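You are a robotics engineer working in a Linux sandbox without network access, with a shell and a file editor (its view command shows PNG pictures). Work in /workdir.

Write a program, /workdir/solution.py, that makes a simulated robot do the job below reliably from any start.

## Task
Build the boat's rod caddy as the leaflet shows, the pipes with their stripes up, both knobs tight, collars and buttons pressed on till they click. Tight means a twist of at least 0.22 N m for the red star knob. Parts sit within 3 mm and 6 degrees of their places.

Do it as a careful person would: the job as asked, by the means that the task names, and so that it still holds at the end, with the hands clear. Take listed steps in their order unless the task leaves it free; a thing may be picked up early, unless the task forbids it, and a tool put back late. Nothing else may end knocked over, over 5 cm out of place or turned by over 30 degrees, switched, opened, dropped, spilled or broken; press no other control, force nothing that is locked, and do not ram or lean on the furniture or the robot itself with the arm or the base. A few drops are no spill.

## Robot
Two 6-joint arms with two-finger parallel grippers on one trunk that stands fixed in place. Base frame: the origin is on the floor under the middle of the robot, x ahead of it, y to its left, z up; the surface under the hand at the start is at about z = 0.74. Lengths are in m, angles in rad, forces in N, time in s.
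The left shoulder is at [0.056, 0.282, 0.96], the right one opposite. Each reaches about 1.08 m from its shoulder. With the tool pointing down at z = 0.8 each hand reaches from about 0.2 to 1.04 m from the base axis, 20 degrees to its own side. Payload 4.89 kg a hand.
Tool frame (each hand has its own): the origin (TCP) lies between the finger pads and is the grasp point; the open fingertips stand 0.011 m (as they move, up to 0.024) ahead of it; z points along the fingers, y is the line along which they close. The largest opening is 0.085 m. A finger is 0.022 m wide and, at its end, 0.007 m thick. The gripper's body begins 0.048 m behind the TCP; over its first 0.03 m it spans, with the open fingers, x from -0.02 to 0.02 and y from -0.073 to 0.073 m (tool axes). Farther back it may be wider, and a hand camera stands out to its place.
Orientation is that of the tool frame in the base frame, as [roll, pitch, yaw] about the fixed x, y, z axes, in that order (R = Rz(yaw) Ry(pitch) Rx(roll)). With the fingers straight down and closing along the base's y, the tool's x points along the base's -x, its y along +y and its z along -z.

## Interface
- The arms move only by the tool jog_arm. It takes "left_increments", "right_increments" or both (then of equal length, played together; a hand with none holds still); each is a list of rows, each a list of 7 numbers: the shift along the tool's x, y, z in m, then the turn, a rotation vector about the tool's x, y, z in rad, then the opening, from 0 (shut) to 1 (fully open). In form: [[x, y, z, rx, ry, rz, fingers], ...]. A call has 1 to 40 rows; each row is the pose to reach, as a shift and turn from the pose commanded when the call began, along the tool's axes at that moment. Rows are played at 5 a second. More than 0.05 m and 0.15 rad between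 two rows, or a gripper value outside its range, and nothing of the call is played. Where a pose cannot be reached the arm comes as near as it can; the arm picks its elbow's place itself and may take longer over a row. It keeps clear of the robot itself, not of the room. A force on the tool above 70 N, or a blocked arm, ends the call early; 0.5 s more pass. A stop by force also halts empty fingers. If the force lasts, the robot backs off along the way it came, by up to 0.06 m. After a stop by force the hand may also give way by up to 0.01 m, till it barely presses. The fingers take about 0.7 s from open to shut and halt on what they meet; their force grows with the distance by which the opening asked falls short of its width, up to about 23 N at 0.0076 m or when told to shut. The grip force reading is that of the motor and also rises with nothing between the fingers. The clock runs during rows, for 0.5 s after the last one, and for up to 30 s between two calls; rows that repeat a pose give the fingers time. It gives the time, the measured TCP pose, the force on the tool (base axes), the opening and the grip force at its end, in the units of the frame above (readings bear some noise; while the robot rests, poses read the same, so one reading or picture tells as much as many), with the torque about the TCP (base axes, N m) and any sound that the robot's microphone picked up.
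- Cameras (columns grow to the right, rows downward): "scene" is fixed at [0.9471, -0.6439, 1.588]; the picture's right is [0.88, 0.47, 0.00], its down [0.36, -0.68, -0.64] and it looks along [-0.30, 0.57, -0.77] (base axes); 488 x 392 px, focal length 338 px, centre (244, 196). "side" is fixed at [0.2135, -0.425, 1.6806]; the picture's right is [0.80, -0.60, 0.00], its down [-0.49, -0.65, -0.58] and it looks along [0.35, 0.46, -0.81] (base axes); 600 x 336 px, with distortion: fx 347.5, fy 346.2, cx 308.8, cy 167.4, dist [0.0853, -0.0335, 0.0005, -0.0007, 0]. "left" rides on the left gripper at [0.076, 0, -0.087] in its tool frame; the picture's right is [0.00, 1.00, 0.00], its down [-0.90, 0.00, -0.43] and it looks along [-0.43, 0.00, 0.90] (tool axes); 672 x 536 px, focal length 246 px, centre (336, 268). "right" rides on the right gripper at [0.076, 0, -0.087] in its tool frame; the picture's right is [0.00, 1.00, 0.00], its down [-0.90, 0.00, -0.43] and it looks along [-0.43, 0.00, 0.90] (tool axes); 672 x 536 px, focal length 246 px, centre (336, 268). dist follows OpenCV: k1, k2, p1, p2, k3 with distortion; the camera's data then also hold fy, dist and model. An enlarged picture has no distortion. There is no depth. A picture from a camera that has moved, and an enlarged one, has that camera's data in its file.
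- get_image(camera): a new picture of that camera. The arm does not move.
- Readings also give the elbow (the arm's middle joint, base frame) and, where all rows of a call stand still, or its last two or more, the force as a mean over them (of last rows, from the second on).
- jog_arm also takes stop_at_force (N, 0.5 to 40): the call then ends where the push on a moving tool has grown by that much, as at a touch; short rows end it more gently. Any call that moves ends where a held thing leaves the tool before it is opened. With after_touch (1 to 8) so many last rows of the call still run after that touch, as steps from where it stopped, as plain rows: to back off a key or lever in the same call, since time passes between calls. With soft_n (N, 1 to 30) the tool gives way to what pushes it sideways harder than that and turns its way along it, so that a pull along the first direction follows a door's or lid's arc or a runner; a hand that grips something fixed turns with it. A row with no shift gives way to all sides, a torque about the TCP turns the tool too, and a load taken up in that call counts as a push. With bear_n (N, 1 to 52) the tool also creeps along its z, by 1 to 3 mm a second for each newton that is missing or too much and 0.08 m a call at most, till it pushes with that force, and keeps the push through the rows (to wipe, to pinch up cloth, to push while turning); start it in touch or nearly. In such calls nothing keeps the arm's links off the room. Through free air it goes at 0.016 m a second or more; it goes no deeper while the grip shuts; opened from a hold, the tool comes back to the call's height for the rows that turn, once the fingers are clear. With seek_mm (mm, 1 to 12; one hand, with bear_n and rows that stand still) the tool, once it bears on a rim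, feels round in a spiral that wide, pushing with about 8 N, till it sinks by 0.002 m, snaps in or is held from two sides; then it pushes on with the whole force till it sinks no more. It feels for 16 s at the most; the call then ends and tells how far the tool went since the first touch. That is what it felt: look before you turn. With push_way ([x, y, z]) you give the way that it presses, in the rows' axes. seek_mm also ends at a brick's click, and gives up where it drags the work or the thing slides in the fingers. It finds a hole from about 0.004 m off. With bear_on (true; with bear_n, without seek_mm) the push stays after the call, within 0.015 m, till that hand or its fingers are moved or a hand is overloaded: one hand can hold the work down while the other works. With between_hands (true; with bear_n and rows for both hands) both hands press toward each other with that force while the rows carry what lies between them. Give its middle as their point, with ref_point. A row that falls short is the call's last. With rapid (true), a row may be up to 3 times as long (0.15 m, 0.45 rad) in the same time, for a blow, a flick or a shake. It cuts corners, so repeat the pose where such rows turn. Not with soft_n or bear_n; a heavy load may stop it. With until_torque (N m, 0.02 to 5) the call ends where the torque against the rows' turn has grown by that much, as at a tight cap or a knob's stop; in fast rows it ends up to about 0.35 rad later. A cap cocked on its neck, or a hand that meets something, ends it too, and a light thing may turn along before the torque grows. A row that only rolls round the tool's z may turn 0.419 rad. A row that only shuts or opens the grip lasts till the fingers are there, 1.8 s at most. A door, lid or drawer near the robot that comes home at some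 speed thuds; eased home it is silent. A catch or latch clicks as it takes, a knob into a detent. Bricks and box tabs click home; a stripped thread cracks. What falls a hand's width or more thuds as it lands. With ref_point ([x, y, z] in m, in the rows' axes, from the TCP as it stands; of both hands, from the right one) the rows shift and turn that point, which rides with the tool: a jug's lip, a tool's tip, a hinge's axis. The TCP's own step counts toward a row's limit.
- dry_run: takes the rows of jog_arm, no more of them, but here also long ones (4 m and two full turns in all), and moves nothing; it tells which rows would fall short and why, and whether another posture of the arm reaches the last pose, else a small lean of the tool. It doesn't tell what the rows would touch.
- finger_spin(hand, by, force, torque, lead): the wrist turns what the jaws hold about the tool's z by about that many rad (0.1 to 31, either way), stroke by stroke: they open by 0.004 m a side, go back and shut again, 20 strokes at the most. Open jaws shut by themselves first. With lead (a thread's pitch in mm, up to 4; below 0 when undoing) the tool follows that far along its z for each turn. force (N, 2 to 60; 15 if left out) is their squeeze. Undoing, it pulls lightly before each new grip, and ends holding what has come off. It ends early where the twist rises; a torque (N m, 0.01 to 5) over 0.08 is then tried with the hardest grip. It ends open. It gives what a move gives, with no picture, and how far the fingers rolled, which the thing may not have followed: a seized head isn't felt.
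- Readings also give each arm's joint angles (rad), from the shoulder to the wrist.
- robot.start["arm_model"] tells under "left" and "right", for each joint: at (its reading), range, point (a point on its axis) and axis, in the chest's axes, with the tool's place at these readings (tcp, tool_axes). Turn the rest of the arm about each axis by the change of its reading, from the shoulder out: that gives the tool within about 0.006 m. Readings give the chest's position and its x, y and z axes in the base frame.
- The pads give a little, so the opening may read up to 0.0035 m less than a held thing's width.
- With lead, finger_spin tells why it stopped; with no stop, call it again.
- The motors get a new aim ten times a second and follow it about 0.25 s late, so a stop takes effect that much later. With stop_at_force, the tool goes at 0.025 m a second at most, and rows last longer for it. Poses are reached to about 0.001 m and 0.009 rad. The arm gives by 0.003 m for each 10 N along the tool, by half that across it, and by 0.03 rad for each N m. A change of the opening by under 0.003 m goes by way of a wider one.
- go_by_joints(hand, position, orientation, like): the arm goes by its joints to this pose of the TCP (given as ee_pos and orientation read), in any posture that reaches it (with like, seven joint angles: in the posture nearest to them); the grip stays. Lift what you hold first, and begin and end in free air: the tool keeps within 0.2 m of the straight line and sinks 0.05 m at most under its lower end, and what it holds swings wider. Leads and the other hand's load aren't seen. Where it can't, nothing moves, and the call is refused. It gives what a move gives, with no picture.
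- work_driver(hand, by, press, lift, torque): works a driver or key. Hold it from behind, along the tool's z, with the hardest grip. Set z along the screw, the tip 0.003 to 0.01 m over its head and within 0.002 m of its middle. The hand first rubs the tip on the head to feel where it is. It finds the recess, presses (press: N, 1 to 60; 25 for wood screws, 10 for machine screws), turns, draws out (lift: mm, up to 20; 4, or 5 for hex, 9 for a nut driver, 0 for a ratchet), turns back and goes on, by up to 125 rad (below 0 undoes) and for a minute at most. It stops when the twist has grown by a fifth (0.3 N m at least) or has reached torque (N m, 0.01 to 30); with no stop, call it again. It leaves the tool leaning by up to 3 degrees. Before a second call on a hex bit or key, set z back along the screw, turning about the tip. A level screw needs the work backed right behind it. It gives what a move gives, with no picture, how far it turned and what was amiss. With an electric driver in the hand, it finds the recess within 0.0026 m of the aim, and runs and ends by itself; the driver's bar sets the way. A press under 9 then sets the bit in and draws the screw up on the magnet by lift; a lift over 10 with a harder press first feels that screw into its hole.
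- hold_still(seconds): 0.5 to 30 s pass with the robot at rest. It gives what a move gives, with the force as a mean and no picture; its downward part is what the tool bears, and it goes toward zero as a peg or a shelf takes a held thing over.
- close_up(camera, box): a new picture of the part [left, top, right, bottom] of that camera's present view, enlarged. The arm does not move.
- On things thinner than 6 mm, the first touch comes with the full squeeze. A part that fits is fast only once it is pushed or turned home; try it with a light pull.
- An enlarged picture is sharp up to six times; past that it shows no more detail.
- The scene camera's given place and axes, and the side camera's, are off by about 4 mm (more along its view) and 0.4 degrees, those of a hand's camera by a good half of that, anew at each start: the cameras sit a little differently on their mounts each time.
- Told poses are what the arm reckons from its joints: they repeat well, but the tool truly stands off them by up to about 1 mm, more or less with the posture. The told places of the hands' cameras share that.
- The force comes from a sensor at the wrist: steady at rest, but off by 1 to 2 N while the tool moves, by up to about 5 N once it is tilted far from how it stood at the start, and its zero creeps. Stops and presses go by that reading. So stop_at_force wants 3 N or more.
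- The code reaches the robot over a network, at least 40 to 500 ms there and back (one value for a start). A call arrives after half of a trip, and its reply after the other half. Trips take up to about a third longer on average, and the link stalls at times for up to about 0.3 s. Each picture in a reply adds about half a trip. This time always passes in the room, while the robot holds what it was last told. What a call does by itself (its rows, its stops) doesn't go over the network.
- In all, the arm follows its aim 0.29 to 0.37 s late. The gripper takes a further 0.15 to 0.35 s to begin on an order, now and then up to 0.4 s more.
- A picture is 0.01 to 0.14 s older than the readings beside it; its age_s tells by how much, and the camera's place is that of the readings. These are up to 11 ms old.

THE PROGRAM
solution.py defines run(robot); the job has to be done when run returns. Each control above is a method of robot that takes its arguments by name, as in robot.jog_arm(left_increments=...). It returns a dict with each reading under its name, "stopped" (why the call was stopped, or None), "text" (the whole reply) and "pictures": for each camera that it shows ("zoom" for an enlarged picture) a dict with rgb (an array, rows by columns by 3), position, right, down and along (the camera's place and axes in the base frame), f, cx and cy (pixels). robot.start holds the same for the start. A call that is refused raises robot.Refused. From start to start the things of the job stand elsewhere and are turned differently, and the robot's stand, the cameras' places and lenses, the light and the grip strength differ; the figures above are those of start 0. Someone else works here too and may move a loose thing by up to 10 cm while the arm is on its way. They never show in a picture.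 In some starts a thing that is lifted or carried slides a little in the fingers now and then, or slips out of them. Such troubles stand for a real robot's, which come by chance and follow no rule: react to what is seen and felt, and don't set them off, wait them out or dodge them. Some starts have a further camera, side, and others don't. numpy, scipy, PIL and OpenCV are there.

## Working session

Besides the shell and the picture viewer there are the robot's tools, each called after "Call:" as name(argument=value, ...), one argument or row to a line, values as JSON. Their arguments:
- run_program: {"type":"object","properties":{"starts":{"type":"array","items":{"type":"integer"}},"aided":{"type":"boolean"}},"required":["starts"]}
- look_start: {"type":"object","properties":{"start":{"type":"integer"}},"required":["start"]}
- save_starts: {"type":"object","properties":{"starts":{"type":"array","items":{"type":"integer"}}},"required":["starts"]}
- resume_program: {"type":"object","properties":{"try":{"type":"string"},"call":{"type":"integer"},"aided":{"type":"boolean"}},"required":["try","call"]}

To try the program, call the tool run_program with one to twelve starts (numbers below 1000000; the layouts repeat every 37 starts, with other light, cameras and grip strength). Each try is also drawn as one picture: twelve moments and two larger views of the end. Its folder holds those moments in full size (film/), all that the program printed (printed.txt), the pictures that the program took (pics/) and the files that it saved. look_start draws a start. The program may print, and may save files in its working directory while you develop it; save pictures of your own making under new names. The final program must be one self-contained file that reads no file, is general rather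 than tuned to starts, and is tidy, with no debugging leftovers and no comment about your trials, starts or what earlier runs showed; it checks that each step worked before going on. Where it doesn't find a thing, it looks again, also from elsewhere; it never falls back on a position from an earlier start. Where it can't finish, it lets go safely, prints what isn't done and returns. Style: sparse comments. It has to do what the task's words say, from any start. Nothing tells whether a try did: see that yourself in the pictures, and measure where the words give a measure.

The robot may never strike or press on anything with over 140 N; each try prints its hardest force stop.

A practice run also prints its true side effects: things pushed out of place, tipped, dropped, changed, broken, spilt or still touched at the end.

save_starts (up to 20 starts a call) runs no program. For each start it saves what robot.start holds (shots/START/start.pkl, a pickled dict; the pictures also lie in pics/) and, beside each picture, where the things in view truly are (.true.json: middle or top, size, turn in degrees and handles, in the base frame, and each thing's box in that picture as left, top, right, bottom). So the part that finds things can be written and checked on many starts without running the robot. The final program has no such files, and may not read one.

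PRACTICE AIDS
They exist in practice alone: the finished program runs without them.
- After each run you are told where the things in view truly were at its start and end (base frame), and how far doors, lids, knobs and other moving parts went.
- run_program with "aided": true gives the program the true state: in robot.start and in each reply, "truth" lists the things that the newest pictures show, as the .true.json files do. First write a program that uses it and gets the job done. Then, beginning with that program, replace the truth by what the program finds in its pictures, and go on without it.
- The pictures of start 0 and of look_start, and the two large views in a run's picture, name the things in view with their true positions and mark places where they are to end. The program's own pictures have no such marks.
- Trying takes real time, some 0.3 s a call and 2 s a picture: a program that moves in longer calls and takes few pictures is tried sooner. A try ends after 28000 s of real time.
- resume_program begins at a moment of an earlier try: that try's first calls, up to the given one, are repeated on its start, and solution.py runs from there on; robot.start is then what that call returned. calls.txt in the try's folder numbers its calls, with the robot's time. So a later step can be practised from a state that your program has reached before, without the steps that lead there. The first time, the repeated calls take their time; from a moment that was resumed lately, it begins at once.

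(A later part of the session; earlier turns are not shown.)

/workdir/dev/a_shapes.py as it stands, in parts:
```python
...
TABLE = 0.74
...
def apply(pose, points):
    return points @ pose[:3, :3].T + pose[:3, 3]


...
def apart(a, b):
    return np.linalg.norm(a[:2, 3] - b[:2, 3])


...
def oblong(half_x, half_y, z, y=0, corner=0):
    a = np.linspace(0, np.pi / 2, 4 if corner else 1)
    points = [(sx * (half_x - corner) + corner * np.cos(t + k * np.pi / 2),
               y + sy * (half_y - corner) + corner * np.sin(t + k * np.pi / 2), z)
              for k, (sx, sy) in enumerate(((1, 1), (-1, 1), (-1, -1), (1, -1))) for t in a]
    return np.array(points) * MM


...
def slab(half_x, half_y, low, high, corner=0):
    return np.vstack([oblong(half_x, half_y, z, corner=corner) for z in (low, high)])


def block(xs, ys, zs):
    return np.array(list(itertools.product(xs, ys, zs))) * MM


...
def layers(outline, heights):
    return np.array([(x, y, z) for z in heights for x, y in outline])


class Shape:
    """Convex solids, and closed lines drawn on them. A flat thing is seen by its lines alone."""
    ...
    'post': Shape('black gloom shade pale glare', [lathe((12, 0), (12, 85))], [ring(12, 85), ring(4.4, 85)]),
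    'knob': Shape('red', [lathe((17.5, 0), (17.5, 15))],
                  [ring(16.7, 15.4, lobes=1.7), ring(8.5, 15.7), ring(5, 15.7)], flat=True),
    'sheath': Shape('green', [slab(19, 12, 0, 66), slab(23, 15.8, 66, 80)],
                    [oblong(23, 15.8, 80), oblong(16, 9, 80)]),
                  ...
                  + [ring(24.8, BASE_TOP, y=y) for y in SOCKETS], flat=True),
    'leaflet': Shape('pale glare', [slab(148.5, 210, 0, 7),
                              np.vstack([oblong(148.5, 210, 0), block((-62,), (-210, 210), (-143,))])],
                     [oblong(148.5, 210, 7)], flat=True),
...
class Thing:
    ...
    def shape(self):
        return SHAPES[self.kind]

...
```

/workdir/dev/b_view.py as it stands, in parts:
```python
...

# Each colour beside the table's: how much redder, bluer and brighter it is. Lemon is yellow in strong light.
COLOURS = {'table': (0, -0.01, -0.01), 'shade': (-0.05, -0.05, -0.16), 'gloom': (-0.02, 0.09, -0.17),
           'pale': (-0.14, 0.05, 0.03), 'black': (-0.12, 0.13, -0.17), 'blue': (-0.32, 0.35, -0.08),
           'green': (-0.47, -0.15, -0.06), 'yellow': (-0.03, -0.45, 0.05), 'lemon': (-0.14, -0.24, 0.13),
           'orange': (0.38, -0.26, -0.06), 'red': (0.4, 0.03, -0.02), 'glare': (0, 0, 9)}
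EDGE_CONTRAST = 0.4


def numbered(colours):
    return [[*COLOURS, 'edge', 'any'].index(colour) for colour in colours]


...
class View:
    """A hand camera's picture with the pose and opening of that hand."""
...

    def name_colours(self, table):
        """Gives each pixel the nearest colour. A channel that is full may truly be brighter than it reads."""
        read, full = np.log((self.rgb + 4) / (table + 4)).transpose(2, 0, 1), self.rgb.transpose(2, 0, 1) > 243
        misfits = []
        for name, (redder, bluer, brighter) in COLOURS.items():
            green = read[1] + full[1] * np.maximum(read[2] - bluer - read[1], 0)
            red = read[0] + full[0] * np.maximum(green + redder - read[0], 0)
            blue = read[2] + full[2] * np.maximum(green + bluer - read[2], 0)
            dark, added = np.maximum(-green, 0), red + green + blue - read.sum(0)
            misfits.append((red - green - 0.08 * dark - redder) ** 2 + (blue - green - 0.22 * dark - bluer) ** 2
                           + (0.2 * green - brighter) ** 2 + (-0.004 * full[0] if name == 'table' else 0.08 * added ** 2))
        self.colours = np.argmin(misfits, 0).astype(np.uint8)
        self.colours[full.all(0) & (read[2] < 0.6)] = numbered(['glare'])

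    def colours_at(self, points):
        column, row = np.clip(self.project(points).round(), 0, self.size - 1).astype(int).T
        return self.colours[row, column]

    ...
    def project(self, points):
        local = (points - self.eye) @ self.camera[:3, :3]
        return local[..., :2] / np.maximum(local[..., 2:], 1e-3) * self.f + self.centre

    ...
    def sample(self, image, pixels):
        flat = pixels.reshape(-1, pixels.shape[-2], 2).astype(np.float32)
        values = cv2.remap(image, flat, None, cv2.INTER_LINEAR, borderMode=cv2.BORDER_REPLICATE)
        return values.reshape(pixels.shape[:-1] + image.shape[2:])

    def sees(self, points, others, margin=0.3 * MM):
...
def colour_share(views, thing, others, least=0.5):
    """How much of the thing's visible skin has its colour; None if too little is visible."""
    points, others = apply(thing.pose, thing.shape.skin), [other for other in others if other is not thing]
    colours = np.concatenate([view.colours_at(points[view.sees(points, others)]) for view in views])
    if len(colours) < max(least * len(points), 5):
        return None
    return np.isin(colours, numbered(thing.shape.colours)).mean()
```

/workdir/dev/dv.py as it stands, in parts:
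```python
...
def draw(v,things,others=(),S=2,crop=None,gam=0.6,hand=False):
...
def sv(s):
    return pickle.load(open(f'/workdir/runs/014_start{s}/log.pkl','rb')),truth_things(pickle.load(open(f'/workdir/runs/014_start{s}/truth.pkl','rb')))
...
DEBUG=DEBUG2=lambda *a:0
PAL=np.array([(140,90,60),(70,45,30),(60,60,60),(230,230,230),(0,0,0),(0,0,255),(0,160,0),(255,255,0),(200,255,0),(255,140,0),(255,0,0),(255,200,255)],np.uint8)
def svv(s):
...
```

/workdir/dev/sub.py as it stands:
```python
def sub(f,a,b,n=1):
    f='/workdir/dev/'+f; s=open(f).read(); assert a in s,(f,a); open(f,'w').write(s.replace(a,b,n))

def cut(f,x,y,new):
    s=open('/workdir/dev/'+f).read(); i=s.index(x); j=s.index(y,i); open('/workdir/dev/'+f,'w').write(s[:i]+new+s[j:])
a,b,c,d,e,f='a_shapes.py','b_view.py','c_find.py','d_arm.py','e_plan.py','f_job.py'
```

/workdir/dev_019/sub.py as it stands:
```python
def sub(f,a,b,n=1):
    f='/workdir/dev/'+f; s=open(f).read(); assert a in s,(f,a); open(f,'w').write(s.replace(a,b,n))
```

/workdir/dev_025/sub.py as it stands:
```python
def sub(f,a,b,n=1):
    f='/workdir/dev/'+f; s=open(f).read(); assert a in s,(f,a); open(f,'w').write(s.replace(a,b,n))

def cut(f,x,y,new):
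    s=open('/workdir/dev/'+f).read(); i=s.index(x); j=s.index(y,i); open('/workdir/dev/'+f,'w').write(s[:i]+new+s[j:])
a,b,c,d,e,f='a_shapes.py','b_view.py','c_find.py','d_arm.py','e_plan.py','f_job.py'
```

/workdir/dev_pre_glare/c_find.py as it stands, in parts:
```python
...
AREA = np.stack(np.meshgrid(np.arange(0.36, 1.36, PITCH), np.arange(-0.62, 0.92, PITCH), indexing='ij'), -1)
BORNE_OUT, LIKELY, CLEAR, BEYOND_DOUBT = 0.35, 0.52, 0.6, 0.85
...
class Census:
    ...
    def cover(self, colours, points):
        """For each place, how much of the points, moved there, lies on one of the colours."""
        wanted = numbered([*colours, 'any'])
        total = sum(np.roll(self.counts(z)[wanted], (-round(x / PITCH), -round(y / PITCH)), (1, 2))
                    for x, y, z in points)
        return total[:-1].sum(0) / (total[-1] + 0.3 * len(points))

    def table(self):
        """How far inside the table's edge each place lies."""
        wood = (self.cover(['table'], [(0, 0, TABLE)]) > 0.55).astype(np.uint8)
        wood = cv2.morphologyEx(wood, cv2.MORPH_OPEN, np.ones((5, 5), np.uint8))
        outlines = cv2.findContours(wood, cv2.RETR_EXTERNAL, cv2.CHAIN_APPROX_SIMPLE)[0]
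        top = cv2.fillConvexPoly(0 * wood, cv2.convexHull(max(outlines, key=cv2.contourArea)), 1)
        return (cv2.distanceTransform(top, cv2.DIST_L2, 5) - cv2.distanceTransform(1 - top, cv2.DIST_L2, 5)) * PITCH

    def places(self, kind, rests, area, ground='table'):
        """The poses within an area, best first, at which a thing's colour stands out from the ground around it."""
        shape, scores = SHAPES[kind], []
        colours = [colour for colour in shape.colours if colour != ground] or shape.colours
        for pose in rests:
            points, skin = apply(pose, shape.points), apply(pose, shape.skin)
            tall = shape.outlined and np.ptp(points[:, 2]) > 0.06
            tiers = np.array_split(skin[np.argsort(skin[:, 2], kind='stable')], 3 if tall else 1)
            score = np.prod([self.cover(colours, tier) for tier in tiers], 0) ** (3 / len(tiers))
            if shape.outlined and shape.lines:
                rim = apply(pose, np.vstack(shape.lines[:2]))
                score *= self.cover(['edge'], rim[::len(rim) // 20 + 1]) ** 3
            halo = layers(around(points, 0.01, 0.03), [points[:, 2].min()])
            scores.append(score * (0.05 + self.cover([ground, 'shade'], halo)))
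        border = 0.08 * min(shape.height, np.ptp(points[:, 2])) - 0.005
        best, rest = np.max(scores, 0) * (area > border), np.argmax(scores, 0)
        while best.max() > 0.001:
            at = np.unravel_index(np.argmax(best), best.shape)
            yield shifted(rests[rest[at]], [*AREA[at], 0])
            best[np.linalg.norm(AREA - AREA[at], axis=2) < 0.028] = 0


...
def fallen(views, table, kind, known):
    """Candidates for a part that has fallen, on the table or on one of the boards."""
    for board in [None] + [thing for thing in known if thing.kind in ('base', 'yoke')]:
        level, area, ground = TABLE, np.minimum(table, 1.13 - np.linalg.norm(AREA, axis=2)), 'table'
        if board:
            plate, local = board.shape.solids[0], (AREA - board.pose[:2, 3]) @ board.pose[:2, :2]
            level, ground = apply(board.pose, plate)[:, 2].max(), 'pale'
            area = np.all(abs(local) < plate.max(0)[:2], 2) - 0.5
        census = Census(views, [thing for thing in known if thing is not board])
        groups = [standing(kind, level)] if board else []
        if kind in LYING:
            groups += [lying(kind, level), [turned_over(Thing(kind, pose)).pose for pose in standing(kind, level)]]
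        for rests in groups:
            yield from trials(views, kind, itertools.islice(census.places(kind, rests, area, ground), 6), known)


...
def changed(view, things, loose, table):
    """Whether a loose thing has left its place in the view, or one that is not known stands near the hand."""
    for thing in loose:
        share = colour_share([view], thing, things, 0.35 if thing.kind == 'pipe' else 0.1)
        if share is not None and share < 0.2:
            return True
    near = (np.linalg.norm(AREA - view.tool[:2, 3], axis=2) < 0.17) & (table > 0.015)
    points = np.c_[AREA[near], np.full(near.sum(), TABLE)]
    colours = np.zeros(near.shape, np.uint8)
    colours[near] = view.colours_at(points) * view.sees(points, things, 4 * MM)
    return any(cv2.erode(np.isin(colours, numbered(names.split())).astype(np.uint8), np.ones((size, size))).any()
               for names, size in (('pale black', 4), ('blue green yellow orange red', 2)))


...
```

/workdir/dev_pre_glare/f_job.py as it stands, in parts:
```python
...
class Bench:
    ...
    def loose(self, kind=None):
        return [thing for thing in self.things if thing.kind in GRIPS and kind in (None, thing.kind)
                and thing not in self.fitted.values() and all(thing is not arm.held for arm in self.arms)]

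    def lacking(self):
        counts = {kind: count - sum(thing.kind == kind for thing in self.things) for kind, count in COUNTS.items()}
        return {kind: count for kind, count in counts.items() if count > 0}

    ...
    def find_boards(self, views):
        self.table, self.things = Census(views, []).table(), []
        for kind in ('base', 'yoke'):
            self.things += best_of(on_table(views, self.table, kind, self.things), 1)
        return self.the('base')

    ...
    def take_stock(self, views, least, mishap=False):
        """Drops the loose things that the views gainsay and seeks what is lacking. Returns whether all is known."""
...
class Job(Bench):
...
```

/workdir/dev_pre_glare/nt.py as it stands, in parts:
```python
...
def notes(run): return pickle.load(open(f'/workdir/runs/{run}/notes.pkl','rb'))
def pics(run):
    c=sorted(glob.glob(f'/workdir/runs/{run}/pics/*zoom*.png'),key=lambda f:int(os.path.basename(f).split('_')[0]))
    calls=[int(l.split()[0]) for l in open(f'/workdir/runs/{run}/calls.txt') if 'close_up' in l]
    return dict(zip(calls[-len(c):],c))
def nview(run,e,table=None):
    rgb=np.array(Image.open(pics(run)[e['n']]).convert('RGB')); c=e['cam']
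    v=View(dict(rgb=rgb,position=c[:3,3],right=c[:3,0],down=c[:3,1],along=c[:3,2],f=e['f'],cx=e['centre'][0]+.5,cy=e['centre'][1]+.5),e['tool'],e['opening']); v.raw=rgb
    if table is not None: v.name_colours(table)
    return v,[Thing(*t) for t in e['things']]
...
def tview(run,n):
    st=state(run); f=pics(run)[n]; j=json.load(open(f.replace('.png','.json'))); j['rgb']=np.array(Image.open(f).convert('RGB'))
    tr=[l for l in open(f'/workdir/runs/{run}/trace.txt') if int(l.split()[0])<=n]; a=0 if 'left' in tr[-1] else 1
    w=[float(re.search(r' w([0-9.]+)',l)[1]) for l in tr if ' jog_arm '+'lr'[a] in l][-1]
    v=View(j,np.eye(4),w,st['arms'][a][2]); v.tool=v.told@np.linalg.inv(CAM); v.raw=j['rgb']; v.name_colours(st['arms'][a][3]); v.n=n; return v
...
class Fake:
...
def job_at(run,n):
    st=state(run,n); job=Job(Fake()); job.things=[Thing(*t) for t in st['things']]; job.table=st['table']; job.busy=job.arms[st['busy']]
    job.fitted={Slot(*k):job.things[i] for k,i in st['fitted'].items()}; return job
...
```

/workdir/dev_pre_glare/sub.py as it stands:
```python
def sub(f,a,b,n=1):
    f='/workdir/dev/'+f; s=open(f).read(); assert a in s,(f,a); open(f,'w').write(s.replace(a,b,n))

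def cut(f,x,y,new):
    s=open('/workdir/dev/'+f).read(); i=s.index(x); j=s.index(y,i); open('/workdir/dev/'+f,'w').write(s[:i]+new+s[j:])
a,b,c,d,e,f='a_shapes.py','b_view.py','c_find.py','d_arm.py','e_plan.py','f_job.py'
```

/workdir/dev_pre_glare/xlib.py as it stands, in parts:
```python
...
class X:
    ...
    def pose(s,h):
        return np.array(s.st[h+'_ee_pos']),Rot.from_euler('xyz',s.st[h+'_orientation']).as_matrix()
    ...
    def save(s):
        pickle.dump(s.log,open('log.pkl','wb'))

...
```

View /workdir/m.png

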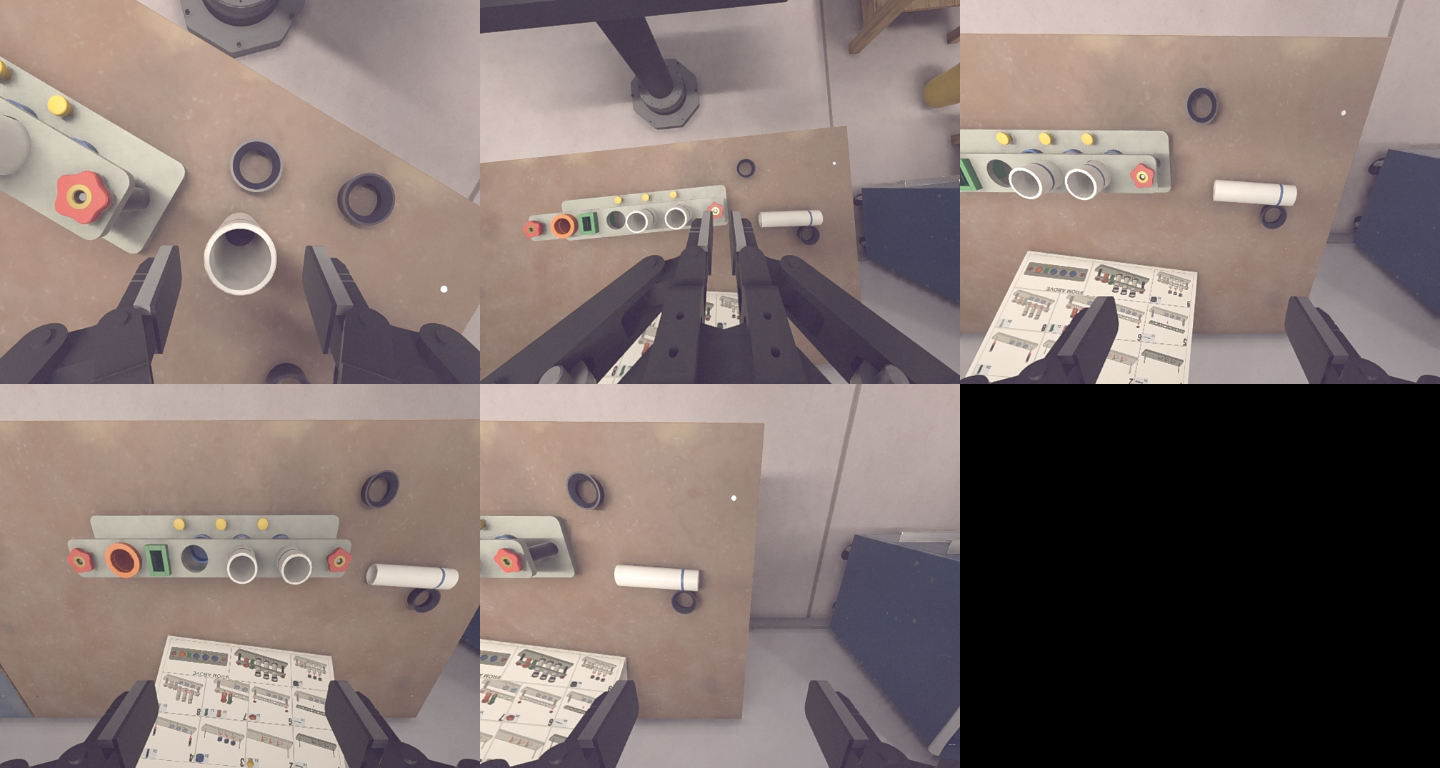

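```bash
cd /workdir && cat > /tmp/e.py <<'E'
exec(open('/workdir/dev/sub.py').read())
cut(b,"    def name_colours(self, table):","    def colours_at",'''    def name_colours(self, table):
        """Gives each pixel the nearest colour. A channel that is full may truly be brighter than it reads."""
        read, full = np.log((self.rgb + 4) / (table + 4)).transpose(2, 0, 1), self.rgb.transpose(2, 0, 1) > 243
        misfits = []
        for name, (redder, bluer, brighter) in COLOURS.items():
            green = read[1] + full[1] * np.maximum(read[2] - bluer - read[1], 0)
            red = read[0] + full[0] * np.maximum(green + redder - read[0], 0)
            blue = read[2] + full[2] * np.maximum(green + bluer - read[2], 0)
            dark, added = np.maximum(-green, 0), red + green + blue - read.sum(0)
            misfit = (red - green - 0.08 * dark - redder) ** 2 + (blue - green - 0.22 * dark - bluer) ** 2
            misfit += (0.2 * green - brighter) ** 2
            misfits.append(misfit + (-0.004 * full[0] if name == 'table' else 0.08 * added ** 2))
        self.colours = np.argmin(misfits, 0).astype(np.uint8)
        self.colours[full.all(0) & (read[2] < 0.6)] = numbered(['glare'])

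''')
sub(c,"def places(self, kind, rests, area, ground='table'):","def places(self, kind, rests, area, ground=('table',)):")
sub(c,"if colour != ground] or shape.colours","if colour not in ground] or shape.colours")
sub(c,"self.cover([ground, 'shade'], halo)","self.cover([*ground, 'shade'], halo)")
sub(c,"np.linalg.norm(AREA, axis=2)), 'table'","np.linalg.norm(AREA, axis=2)), ['table']")
sub(c,"[:, 2].max(), 'pale'","[:, 2].max(), board.shape.colours")
sub(c,"(('pale black', 4), ('blue green yellow orange red', 2))","(('pale black glare', 4), ('blue green yellow lemon orange red', 2))")
E
python3 /tmp/e.py; cat > dev/sv.py <<'E'
"""python3 dev/sv.py RUN[:gain] ...: offline survey"""
exec(open('/workdir/dev/nt.py').read())
import time
def load(run,gain,which=(0,1)):
    n0=int([l for l in open(f'/workdir/runs/{run}/log.txt') if 'mounts' in l][0].split()[0][1:])
    vs=[tview(run,n) for n in sorted(pics(run)) if n<=n0]; h=len(vs)//2
    for k,part in enumerate((vs[:h],vs[h:])):
        if gain!=1 and k in which:
            for v in part:
                raw=np.clip(v.raw*gain,0,255).astype(np.uint8); c=v.camera
                w=View(dict(rgb=raw,position=c[:3,3],right=c[:3,0],down=c[:3,1],along=c[:3,2],f=v.f,cx=v.centre[0]+.5,cy=v.centre[1]+.5),v.tool,.085)
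                v.rgb,v.root,v.edgy,v.raw=w.rgb,w.root,w.edgy,raw
        points = layers(AREA[65:160:3, 80:300:3].reshape(-1, 2), [TABLE])
        tab=np.median(np.vstack([v.sample(v.rgb,v.project(points[v.sees(points,[])])) for v in part[:3]]),0)
        for v in part: v.name_colours(tab); v.tab=tab
    return vs
if __name__=='__main__' and len(sys.argv)>1:
  for a in sys.argv[1:]:
    run,_,g=a.partition(':'); vs=load(run,float(g or 1)); t0=time.time(); out=[]
    def DEBUG(found,tried):
        if tried:
            rest=[q for q,t in tried if all(apart(t.pose,u.pose)>.02 for _,u in found)]
            out.append(f"{tried[0][1].kind[:3]} "+','.join('%d'%(100*q) for q,t in found)+'/%d'%(100*max(rest+[0])))
    job=Job(Fake()); job.find_boards(vs); job.take_stock(vs,CLEAR)
    ref=job_at(run,0).things
    odd=[(t.kind,t.pose[:2,3].round(2).tolist()) for t in job.things if not any(u.kind==t.kind and apart(u.pose,t.pose)<.01 for u in ref)]
    print(a,vs[0].tab.astype(int),vs[-1].tab.astype(int),' '.join(out),'LACK',job.lacking(),'ODD',odd,'%.0fs'%(time.time()-t0),flush=True)
E
(python3 dev/sv.py 025_start79 020_start55 025_start74 025_start75 025_start76 & python3 dev/sv.py 025_start77 025_start78 025_start87 025_start89 025_start91; wait)
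```

```text
025_start77 [136 117 105] [128 105  94] bas 100/0 yok 99/0 lea 94/0 pip 98,97,94/0 she 86/0 lur 90/0 cup 87,82,82/21 col 99,90,83/20 pos 91,90/0 kno 93,92/0 but 81,78,71/0 LACK {} ODD [] 19s
025_start79 [167 137 117] [253 217 187] bas 95/0 yok 99/0 lea 83/56 pip 95,88,70/23 she 95/0 lur 77/11 cup 109,90,85/0 col 97,94,83/26 pos 98,93/0 kno 91/51 but 92,76,68/34 LACK {'knob': 1} ODD [('cup', [0.55, -0.32]), ('button', [0.57, -0.04]), ('button', [0.59, 0.05])] 29s
025_start78 [143 124 113] [154 130 114] bas 99/0 yok 100/0 lea 84/55 pip 97,93,92/0 she 90/0 lur 95/0 cup 111,109,106/0 col 102,93,87/0 pos 97,97/0 kno 96,85/0 but 95,88,84/0 LACK {} ODD [] 19s
020_start55 [155 134 123] [203 166 149] bas 99/0 yok 100/0 lea 75/58 pip 94,89,81/15 she 95/0 lur 97/0 cup 108,89,85/0 col 103,102,75/25 pos 97,93/0 kno 94,94/0 but 95,87,80/12 LACK {} ODD [('pipe', [0.97, 0.11])] 27s
025_start87 [145 119 104] [137 116 105] bas 100/0 yok 99/0 lea 89/0 pip 98,98,91/0 she 82/23 lur 91/0 cup 95,85,82/19 col 93,86,85/0 pos 95,93/0 kno 87,81/0 but 82,74,72/0 LACK {} ODD [] 24s
025_start74 [121  99  90] [121  97  86] bas 99/0 yok 99/0 lea 85/0 pip 98,91,85/0 she 92/0 lur 93/0 cup 104,89,87/0 col 93,88,83/17 pos 95,91/0 kno 85,80/10 but 94,85,67/0 LACK {} ODD [] 22s
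025_start89 [125 100  88] [128 112 104] bas 100/0 yok 100/0 lea 87/0 pip 98,97,89/0 she 90/0 lur 93/0 cup 106,87,86/0 col 103,101,86/0 pos 95,94/0 kno 98,98/0 but 87,87,72/0 LACK {} ODD [] 17s
025_start75 [139 112  98] [135 105  89] bas 99/0 yok 99/0 lea 84/59 pip 97,96,83/38 she 92/0 lur 95/0 cup 101,89,86/0 col 95,94,92/0 pos 98,98/0 kno 99,98/0 but 83,80,75/0 LACK {} ODD [] 24s
025_start91 [118 107 102] [136 115 104] bas 100/0 yok 100/0 lea 84/60 pip 98,88,87/0 she 79/21 lur 90/0 cup 99,98,81/11 col 99,97,91/0 pos 92,89/0 kno 91,89/0 but 74,73,68/0 LACK {} ODD [] 24s
025_start76 [126  97  82] [116  88  76] bas 100/0 yok 99/0 lea 88/0 pip 96,96,92/0 she 92/0 lur 93/0 cup 89,88,77/20 col 88,88,80/16 pos 95,92/0 kno 95,88/0 but 93,82,81/0 LACK {} ODD [] 34s
```

```bash
cd /workdir && grep -n "pipe" runs/020_start55/log.txt | head -5 | cut -c1-330; python3 - <<'E'
import json
for t in json.load(open('/workdir/shots/18/pics/'+[f for f in __import__('os').listdir('/workdir/shots/18/pics') if 'scene' in f and 'true' in f][0])):
    if 'pipe' in t['name']: print(t['name'],t.get('centre'))
E
cat > /tmp/a.py <<'E'
import sys; sys.argv=sys.argv[:1]
exec(open('/workdir/dev/sv.py').read())
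vs=load('025_start79',1)
ims=[]
for v in vs[6:9]: ims.append(cv2.resize(v.raw,(520,416)))
for v in vs[6:9]: ims.append(cv2.resize(PAL[v.colours],(520,416)))
save(ims,'m.png',3)
E
python3 /tmp/a.py
```

```text
9:#26    best_of 15 [('pipe', np.float64(0.95), [0.713, 0.388, 0.74], np.float64(1.0)), ('pipe', np.float64(0.89), [0.623, 0.147, 0.74], np.float64(1.0))] next [0.27 0.15]
17:#26 lacking {'pipe': 1}
20:#32 lacking {'pipe': 1}
23:#39 lacking {'pipe': 1}
26:#45 lacking {'pipe': 1}Traceback (most recent call last):
  File "<stdin>", line 3, in <module>
TypeError: string indices must be integers, not 'str'
```

View /workdir/m.png

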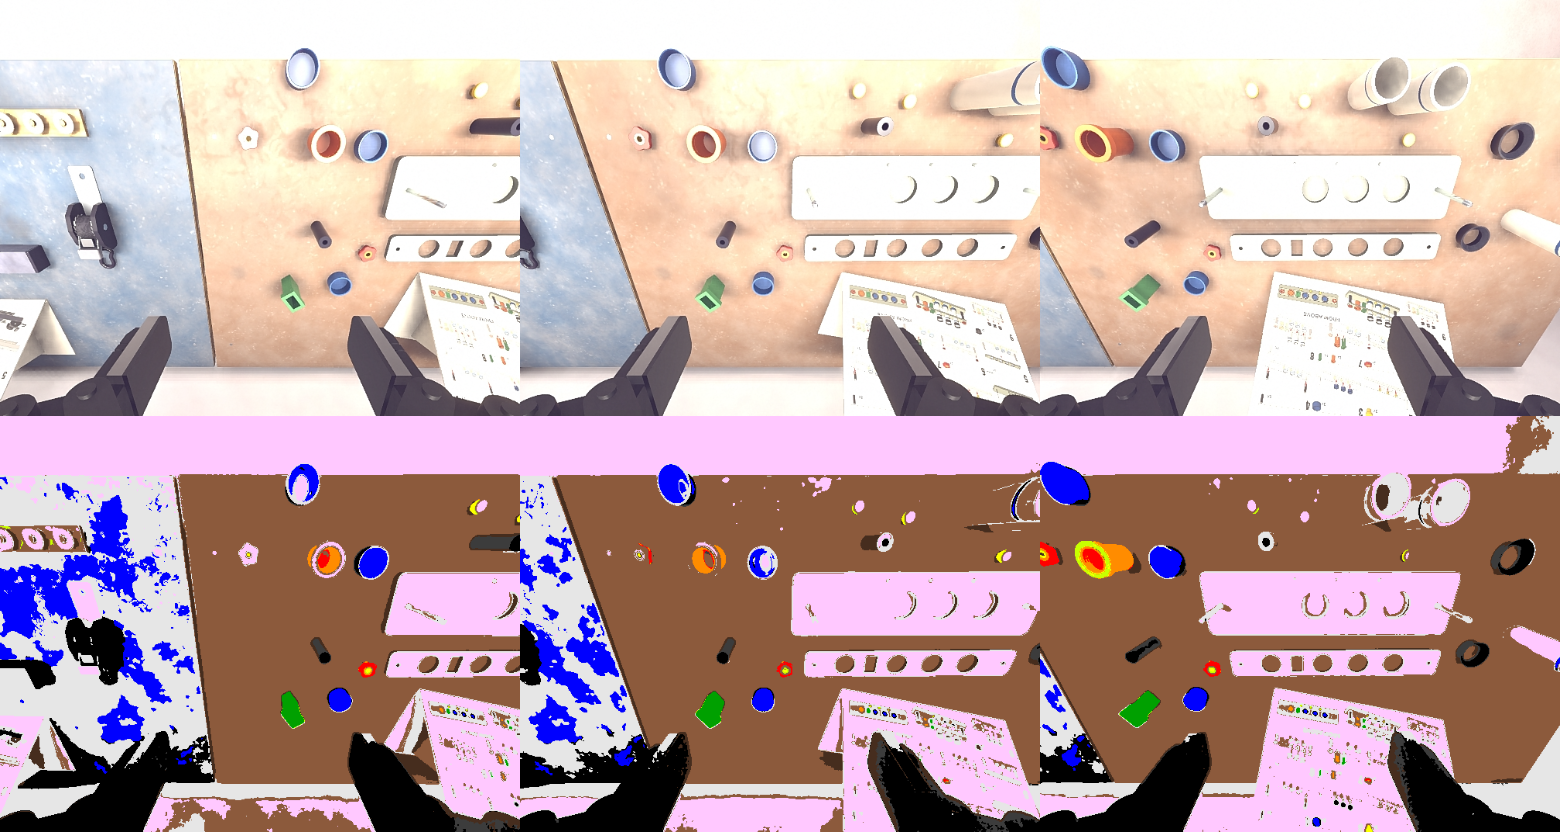

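```bash
cd /workdir && cat > /tmp/e.py <<'E'
exec(open('/workdir/dev/sub.py').read())
sub(a,"Shape('red',","Shape('red glare',")
sub(a,"Shape('green',","Shape('green glare',")
sub(a,"""[slab(148.5, 210, 0, 7),
                              np.vstack([oblong(148.5, 210, 0), block((-62,), (-210, 210), (-143,))])],""","""[slab(148.5, 210, 0, 7),
                                    np.vstack([oblong(148.5, 210, 0), block((-62,), (-210, 210), (-143,))])],""")
E
python3 /tmp/e.py; (python3 dev/sv.py 025_start79 020_start55:1.2 025_start74:1.9 025_start75:1.6 025_start76:0.55 025_start52:1.5 & python3 dev/sv.py 025_start77:1.7 025_start78:1.5 025_start87:1.7 025_start89:1.8 025_start91:0.6 025_start92:1.8; wait)
```

```text
025_start79 [167 137 117] [253 217 187] bas 95/0 yok 99/0 lea 83/56 pip 95,88,70/23 she 95/0 lur 77/11 cup 109,90,85/0 col 97,94,83/26 pos 98,93/0 kno 91,67/15 but 92,76,68/20 LACK {} ODD [('cup', [0.55, -0.32]), ('knob', [0.64, -0.4]), ('button', [0.57, -0.04]), ('button', [0.59, 0.05])] 40s
025_start77:1.7 [230 198 178] [217 179 160] bas 94/0 yok 98/0 lea 86/0 pip 92,85,83/26 she 84/22 lur 73/18 cup 85,82,81/24 col 101,91,84/36 pos 92,90/0 kno /47 but 89,88,81/28 LACK {'knob': 2} ODD [] 41s
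025_start78:1.5 [214 185 170] [230 194 170] bas 97/0 yok 99/0 lea 81/54 pip 95,93,81/23 she 91/0 lur 82/6 cup 110,107,106/0 col 102,93,86/0 pos 97,97/0 kno 85/47 but 100,95,94/0 LACK {'knob': 1} ODD [] 35s
020_start55:1.2 [186 161 147] [242 199 178] bas 96/0 yok 100/0 lea 74/58 pip 93,86,70/16 she 95/0 lur 97/0 cup 109,88,85/0 col 104,101,75/30 pos 97,93/0 kno 88,77/11 but 98,89,75/22 LACK {} ODD [('pipe', [0.97, 0.11])] 37s
025_start74:1.9 [230 188 172] [229 185 164] bas 97/0 yok 98/0 lea 74/55 pip 69,62,60/18 she 92/0 lur 68/9 cup 100,88,85/0 col 94,90,83/29 pos 95,87/0 kno /47 but 100,95,79/20 LACK {'knob': 2} ODD [] 40s
025_start87:1.7 [244 202 177] [233 197 179] bas 88/0 yok 98/0 lea 78/56 pip 90,86,83/17 she 85/0 lur 77/24 cup 88,85,80/18 col 92,86,85/0 pos 95,93/0 kno /40 but 101,77,68/61 LACK {'knob': 2} ODD [('button', [0.61, 0.04])] 47s
025_start75:1.6 [221 178 156] [216 168 142] bas 100/0 yok 99/0 lea 79/61 pip 94,92,83/31 she 93/0 lur 85/0 cup 101,88,87/0 col 97,95,92/0 pos 98,98/0 kno 95/7 but 91,89,84/0 LACK {'knob': 1} ODD [] 32s
025_start89:1.8 [224 180 159] [230 201 186] bas 98/0 yok 100/0 lea 84/58 pip 93,84,82/26 she 90/0 lur 83/23 cup 106,85,83/0 col 104,102,87/0 pos 95,94/0 kno 92,89/0 but 103,95,86/0 LACK {} ODD [] 29s
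025_start76:0.55 [69 53 45] [63 48 41] bas 100/0 yok 99/0 lea 88/0 pip 96,96,92/0 she 90/0 lur 92/0 cup 88,79,78/17 col 88,85,78/14 pos 93,92/0 kno 96,88/0 but 94,83,79/0 LACK {} ODD [] 19s
025_start91:0.6 [70 64 61] [81 69 62] bas 100/0 yok 100/0 lea 83/59 pip 98,86,85/0 she 78/19 lur 89/0 cup 97,94,83/11 col 96,94,89/0 pos 91,88/0 kno 91,89/0 but 74,74,68/0 LACK {} ODD [] 25s
025_start52:1.5 [201 164 148] [232 190 168] bas 99/0 yok 100/0 lea 80/62 pip 96,90,89/0 she 92/0 lur 74/24 cup 94,85,81/29 col 103,102,91/0 pos 98,87/0 kno 95,90/0 but 96,93,82/19 LACK {} ODD [] 28s
025_start92:1.8 [252 208 183] [246 212 191] bas 88/0 yok 98/0 lea 70/52 pip 81,63/15 she 89/0 lur 81/25 cup 88,85,80/25 col 103,102,76/16 pos 82,77/54 kno /11 but 87/42 LACK {'pipe': 1, 'knob': 2, 'button': 2} ODD [] 34s
```

```bash
cd /workdir && cat > /tmp/a.py <<'E'
import sys; sys.argv=sys.argv[:1]
exec(open('/workdir/dev/sv.py').read())
from collections import Counter
names=list(COLOURS)
for run,g in (('025_start77',1),('025_start77',1.7),('025_start75',1.6),('025_start87',1.7),('025_start74',1.9)):
    vs=load(run,g); job=job_at(run,0)
    for kind in ('knob','lure'):
      for t in job.loose(kind):
        p=apply(t.pose,t.shape.skin); o=[u for u in job.things if u is not t]
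        c=Counter(); rgb=[]
        for v in vs:
            q=p[v.sees(p,o)]
            if len(q): c.update(names[k] for k in v.colours_at(q)); rgb.append(np.median(v.sample(v.rgb,v.project(q)),0).astype(int).tolist())
        print(run,g,vs[0].tab.astype(int),kind,dict(c),rgb[:3])
E
python3 /tmp/a.py
```

```text
025_start77 1 [136 117 105] knob {'red': 106} [[204, 121, 115], [228, 139, 131], [230, 111, 103]]
025_start77 1 [136 117 105] knob {'red': 100} [[215, 132, 124], [233, 132, 125], [228, 132, 124]]
025_start77 1 [136 117 105] lure {'orange': 207, 'red': 33} [[157, 89, 63], [112, 67, 59], [108, 58, 47]]
025_start77 1.7 [230 198 178] knob {'table': 60, 'red': 46} [[254, 206, 196], [254, 236, 223], [254, 188, 175]]
025_start77 1.7 [230 198 178] knob {'table': 54, 'red': 38, 'pale': 8} [[254, 224, 211], [254, 224, 212], [255, 224, 211]]
025_start77 1.7 [230 198 178] lure {'orange': 156, 'yellow': 29, 'red': 32, 'lemon': 17, 'table': 6} [[237, 152, 107], [190, 113, 99], [183, 98, 79]]
025_start75 1.6 [221 178 156] knob {'red': 79, 'table': 2} [[254, 146, 135], [254, 143, 130], [254, 146, 133]]
025_start75 1.6 [221 178 156] knob {'red': 42, 'table': 45, 'pale': 8} [[254, 175, 159], [254, 220, 199], [254, 195, 178]]
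025_start75 1.6 [221 178 156] lure {'orange': 140, 'red': 32, 'yellow': 26, 'table': 4, 'lemon': 2} [[232, 121, 87], [197, 98, 78], [203, 108, 78]]
025_start87 1.7 [244 202 177] knob {'red': 37, 'table': 40, 'pale': 12, 'glare': 7} [[254, 185, 171], [254, 232, 217], [254, 166, 148]]
025_start87 1.7 [244 202 177] knob {'table': 43, 'red': 30, 'pale': 7} [[254, 215, 199], [254, 162, 144], [254, 170, 160]]
025_start87 1.7 [244 202 177] lure {'orange': 187, 'yellow': 47, 'lemon': 21, 'red': 20} [[249, 130, 92], [243, 165, 108], [196, 101, 79]]
025_start74 1.9 [230 188 172] knob {'table': 40, 'red': 35, 'pale': 15} [[254, 201, 192], [254, 152, 144], [254, 153, 144]]
025_start74 1.9 [230 188 172] knob {'table': 56, 'red': 43, 'pale': 1} [[254, 212, 203], [254, 184, 176], [254, 225, 214]]
025_start74 1.9 [230 188 172] lure {'orange': 239, 'yellow': 85, 'red': 36, 'lemon': 29} [[254, 169, 119], [254, 149, 106], [255, 148, 109]]
```

```bash
cd /workdir && cat > /tmp/e.py <<'E'
exec(open('/workdir/dev/sub.py').read())
cut(b,"# Each colour beside","EDGE_CONTRAST = ","""# Each colour beside the table's: how much redder, bluer and brighter it is. Lemon is yellow in strong light.
TINTS = {'table': (0, -0.01, -0.01), 'shade': (-0.05, -0.05, -0.16), 'gloom': (-0.02, 0.09, -0.17),
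         'pale': (-0.14, 0.05, 0.03), 'black': (-0.12, 0.13, -0.17), 'blue': (-0.32, 0.35, -0.08),
         'green': (-0.47, -0.15, -0.06), 'yellow': (-0.03, -0.45, 0.05), 'lemon': (-0.14, -0.24, 0.13),
         'orange': (0.38, -0.26, -0.06), 'red': (0.4, 0.03, -0.02)}
# Glare is too bright to tell; what is bleached looks like the table, but its red is too bright to be sure.
COLOURS = [*TINTS, 'glare', 'bleached']
WOOD = ('table', 'bleached')
""")
sub(b,"in COLOURS.items():","in TINTS.items():")
sub(b,"""        self.colours[full.all(0)""","""        self.colours[full[0] & (self.colours == 0)] = numbered(['bleached'])
        self.colours[full.all(0)""")
sub(b,"numbered(thing.shape.colours)).mean()","numbered([*thing.shape.colours, 'bleached'])).mean()")
sub(c,"self.cover(['table'], [","self.cover(WOOD, [")
sub(c,"ground=('table',)","ground=WOOD")
sub(c,"axis=2)), ['table']","axis=2)), WOOD")
sub('dv.py',"(255,200,255)]","(255,200,255),(200,150,110)]")
E
python3 /tmp/e.py; (python3 dev/sv.py 025_start79 025_start74:1.9 025_start75:1.6 025_start75 & python3 dev/sv.py 025_start77:1.7 025_start78:1.5 025_start87:1.7  025_start92:1.8; wait)
```

```text
025_start79 [167 137 117] [253 217 187] bas 95/0 yok 99/0 lea 83/56 pip 95,88,84/28 she 95/0 lur 87/0 cup 109,90,85/0 col 97,94,83/26 pos 98,93/0 kno 91,81/26 but 94,92,76/41 LACK {} ODD [('cup', [0.55, -0.32]), ('knob', [0.64, -0.4]), ('button', [0.57, -0.04]), ('button', [0.59, 0.05])] 28s
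025_start77:1.7 [230 198 178] [217 179 160] bas 94/0 yok 98/0 lea 86/0 pip 92,85,83/26 she 84/23 lur 75/18 cup 85,82,81/24 col 101,91,84/36 pos 92,90/0 kno 70,67/15 but 89,88,81/24 LACK {} ODD [] 34s
025_start74:1.9 [230 188 172] [229 185 164] bas 97/0 yok 98/0 lea 74/55 pip 69,65,60/21 she 92/0 lur 68/9 cup 100,88,85/0 col 94,90,83/29 pos 95,87/0 kno 63/52 but 100,95,79/20 LACK {'knob': 1} ODD [] 29s
025_start78:1.5 [214 185 170] [230 194 170] bas 97/0 yok 99/0 lea 81/54 pip 95,93,81/24 she 91/0 lur 82/11 cup 110,107,106/0 col 102,93,86/0 pos 97,97/0 kno 89,85/10 but 100,96,95/0 LACK {} ODD [] 25s
025_start75:1.6 [221 178 156] [216 168 142] bas 100/0 yok 99/0 lea 79/61 pip 94,92,83/31 she 93/0 lur 85/0 cup 101,88,87/0 col 97,95,92/0 pos 98,98/0 kno 95/13 but 91,89,84/0 LACK {'knob': 1} ODD [] 25s
025_start87:1.7 [244 202 177] [233 197 179] bas 88/0 yok 98/0 lea 78/56 pip 90,86,83/20 she 85/0 lur 77/25 cup 88,85,80/18 col 92,86,85/0 pos 95,93/0 kno 61/57 but 101,77,77/64 LACK {'knob': 1} ODD [] 31s
025_start75 [139 112  98] [135 105  89] bas 99/0 yok 99/0 lea 84/59 pip 97,96,83/38 she 92/0 lur 95/0 cup 101,89,86/0 col 95,94,92/0 pos 98,98/0 kno 99,98/0 but 83,80,75/0 LACK {} ODD [] 28s
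025_start92:1.8 [252 208 183] [246 212 191] bas 88/0 yok 98/0 lea 70/52 pip 84,73/18 she 89/0 lur 81/25 cup 88,85,80/31 col 103,102,76/22 pos 82,77/54 kno /15 but 87,68/42 LACK {'pipe': 1, 'knob': 2, 'button': 1} ODD [('button', [0.65, 0.06])] 38s
```

```bash
cd /workdir; awk '{n=substr($1,2)+0} n>=105 && n<=215' runs/025_start92/log.txt | grep -v stage | cut -c1-200 | head -90
```

```text
#107    gripped 0.0493 39.3 [-0.01 -0.2   0.36 -7.09  0.26 -1.73]
#111    caddy q=0.96 d=[-1.01 -0.2   0.13  0.    0.   -2.51]
#111    held q=0.55 d=[  8.94   0.23  -4.92  -1.37 -34.33   0.02]
#113    settled [-0.05 -0.32  0.02 -2.91  0.67 -0.78]
#114    lowered 8.3 [-0.7  0.9  1.9] [-0.13 -0.11 -0.06] True False
#116    caddy q=0.93 d=[-0.14 -0.18  0.37  0.    0.   -0.24]
#116    held q=0.62 d=[ 0.04  0.06  0.02  0.    0.   -0.  ]
#118    settled [-0.04  0.27 -0.01  2.12 -0.34  1.  ]
#119    lowered 8.0 [-0.2  0.4  1.4] [-0.03 -0.06 -0.04] True False
#122    settled [ 0.64 -0.23  0.41 -6.79 -1.34 -0.23]
#123    lowered 8.4 [-0.4  0.6  2. ] [-0.03 -0.01 -0.04] True False
#125    settled [-0.04  0.38  0.08  2.12  0.66 -1.  ]
#126    lowered 8.2 [-0.6  1.1  2.4] [-0.14 -0.1  -0.06] True False
#129    settled [-0.49  0.34  0.7   3.09 -1.34 -1.75]
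#130    lowered 7.9 [-0.7  0.4  1.3] [ 0.   -0.07 -0.04] True False
#132    caddy q=0.97 d=[ 0.15  0.01  0.28  0.    0.   -0.27]
#132    held q=0.62 d=[ 0.68 -0.05 -0.24 -0.   -0.    0.  ]
#135    settled [-0.11 -0.11 -0.04  0.18 -1.34  3.27]
#136    lowered 7.9 [0.  1.2 2.1] [-0.2  -0.06 -0.04] True False
#139    settled [-1.11  0.62  0.16 -0.98  9.66  2.99]
#140    lowered 7.6 [0.  0.8 1.2] [-0.09 -0.1  -0.05] True False
#143    settled [-0.02 -0.16  0.42  5.03  3.66  0.47]
#144    lowered 8.0 [-0.7  0.5  1.4] [-0.02 -0.07 -0.03] True False
#147    settled [0.6  0.05 0.2  2.12 8.67 2.75]
#148    lowered 8.0 [-0.8  0.7  1.3] [-0.1  -0.08 -0.04] True False
#151    settled [-0.07  0.19  0.52 -2.9   5.67 -5.49]
#152    lowered 8.2 [0.  0.2 1.8] [-0.01 -0.04 -0.03] True False
#155    settled [-0.65  0.24  0.1  -1.94 -1.34  2.74]
#156    lowered 8.1 [-0.8  1.   1.6] [-0.13 -0.15 -0.06] True False
#159    settled [ 0.18  0.17  0.3   4.06 -5.33  2.25]
#160    lowered 8.0 [-0.4  0.4  1.9] [-0.08 -0.15 -0.03] True False
#160 TROUBLE the cup does not go in
#164    held q=0.82 d=[-7.87  0.65  5.37 -4.22 56.7  -0.13]
#166    lowered 4.3 [0.  0.  0.6] [-0.05 -0.02 -0.01] True False
#176    caddy q=0.85 d=[ 0.55 -0.22 -0.07  0.    0.    0.47]
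#176 lacking {}
#176 checkpoint t 382.5
#176 == cup 125 left cost 1.88 [ 0.77 -0.22  0.78 -0.79  0.28  0.  ] [ 1.05  0.28 -0.  ]
#180    support cup 1.0 [62. 34. -1.]
#180    above q=0.97 d=[0.21 0.11 0.   0.   0.   0.  ]
#184    gripped 0.0493 39.5 [-0.44  0.89  0.17 -0.91  5.25 -4.62]
#185 TROUBLE the cup left the fingers
#194    caddy q=0.84 d=[-0.09 -0.03  0.06  0.    0.    0.06]
#194 gone cup [ 0.76 -0.22  0.75]
#194    best_of 1 [('cup', np.float64(0.89), [0.763, -0.231, 0.74], np.float64(1.0))] next []
#194 lacking {}
#194 checkpoint t 421.9
#194 == cup 125 left cost 1.92 [ 0.76 -0.23  0.78 -1.05  0.28  0.  ] [1.05 0.28 0.  ]
#198    support cup 1.0 [56. 33. -1.]
#198    above q=0.92 d=[0.12 0.08 0.   0.   0.   0.  ]
#201    gripped 0.0484 39.4 [ 0.26 -0.22 -0.24  1.15  0.25 -1.54]
#205    caddy q=0.97 d=[-0.39  0.41  0.04  0.    0.    0.11]
#205    held q=0.74 d=[ 2.06  1.86 -0.05  0.   -0.   -0.  ]
#208    settled [-0.34  0.93  0.26  5.37 -4.   -0.2 ]
#209    lowered 1.9 [-1.8  0.6  4.3] [-0.11 -0.13 -0.06] False False
#212    caddy q=0.99 d=[-0.    0.14  0.29  0.    0.   -0.87]
#212    seated q=0.93 d=[ 0.09  0.48 -0.79]
#212    RESULT True True
#212 checkpoint t 469.9
#212 == cup -25 right cost 1.86 [ 0.88 -0.2   0.78 -1.05 -0.    0.  ] [ 1.57 -0.    0.  ]
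```

```bash
cd /workdir && awk '{n=substr($1,2)+0} n>=100 && n<=117 || n>=160 && n<=165' runs/025_start92/log.txt | cut -c1-150; cat > /tmp/a.py <<'E'
exec(open('/workdir/dev/nt.py').read())
r='025_start92'; ims=[]
for e in notes(r):
    if e['tag']=='held' and e['n'] in (111,116,164):
        v,T=nview(r,e); h=T[e['held']]
        ims.append(draw(v,[h],T,S=2,crop=260,gam=0.8))
save(ims,'m.png')
E
python3 /tmp/a.py
```

```text
#100    caddy q=0.96 d=[ 0.29 -0.01  0.18  0.    0.    1.06]
#100    seated q=0.99 d=[ 0.3  -0.32 -0.72]
#100    RESULT True True
#100 checkpoint t 245.6
#100 == cup 125 left cost 1.88 [ 0.77 -0.21  0.78 -0.79  0.28  0.  ] [1.05 0.28 0.  ]
#104    support cup 1.0 [61. 33. -1.]
#104    above q=0.96 d=[1.72 0.92 0.   0.   0.   0.  ]
#107    gripped 0.0493 39.3 [-0.01 -0.2   0.36 -7.09  0.26 -1.73]
#111    caddy q=0.96 d=[-1.01 -0.2   0.13  0.    0.   -2.51]
#111       stage 0.4338
#111       stage 0.4191
#111       stage 0.5496
#111    held q=0.55 d=[  8.94   0.23  -4.92  -1.37 -34.33   0.02]
#113    settled [-0.05 -0.32  0.02 -2.91  0.67 -0.78]
#114    lowered 8.3 [-0.7  0.9  1.9] [-0.13 -0.11 -0.06] True False
#116    caddy q=0.93 d=[-0.14 -0.18  0.37  0.    0.   -0.24]
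#116       stage 0.625
#116       stage 0.6161
#116       stage 0.6126
#116    held q=0.62 d=[ 0.04  0.06  0.02  0.    0.   -0.  ]
#160    lowered 8.0 [-0.4  0.4  1.9] [-0.08 -0.15 -0.03] True False
#160 TROUBLE the cup does not go in
#164       stage 0.458
#164       stage 0.5271
#164       stage 0.8162
#164    held q=0.82 d=[-7.87  0.65  5.37 -4.22 56.7  -0.13]
```

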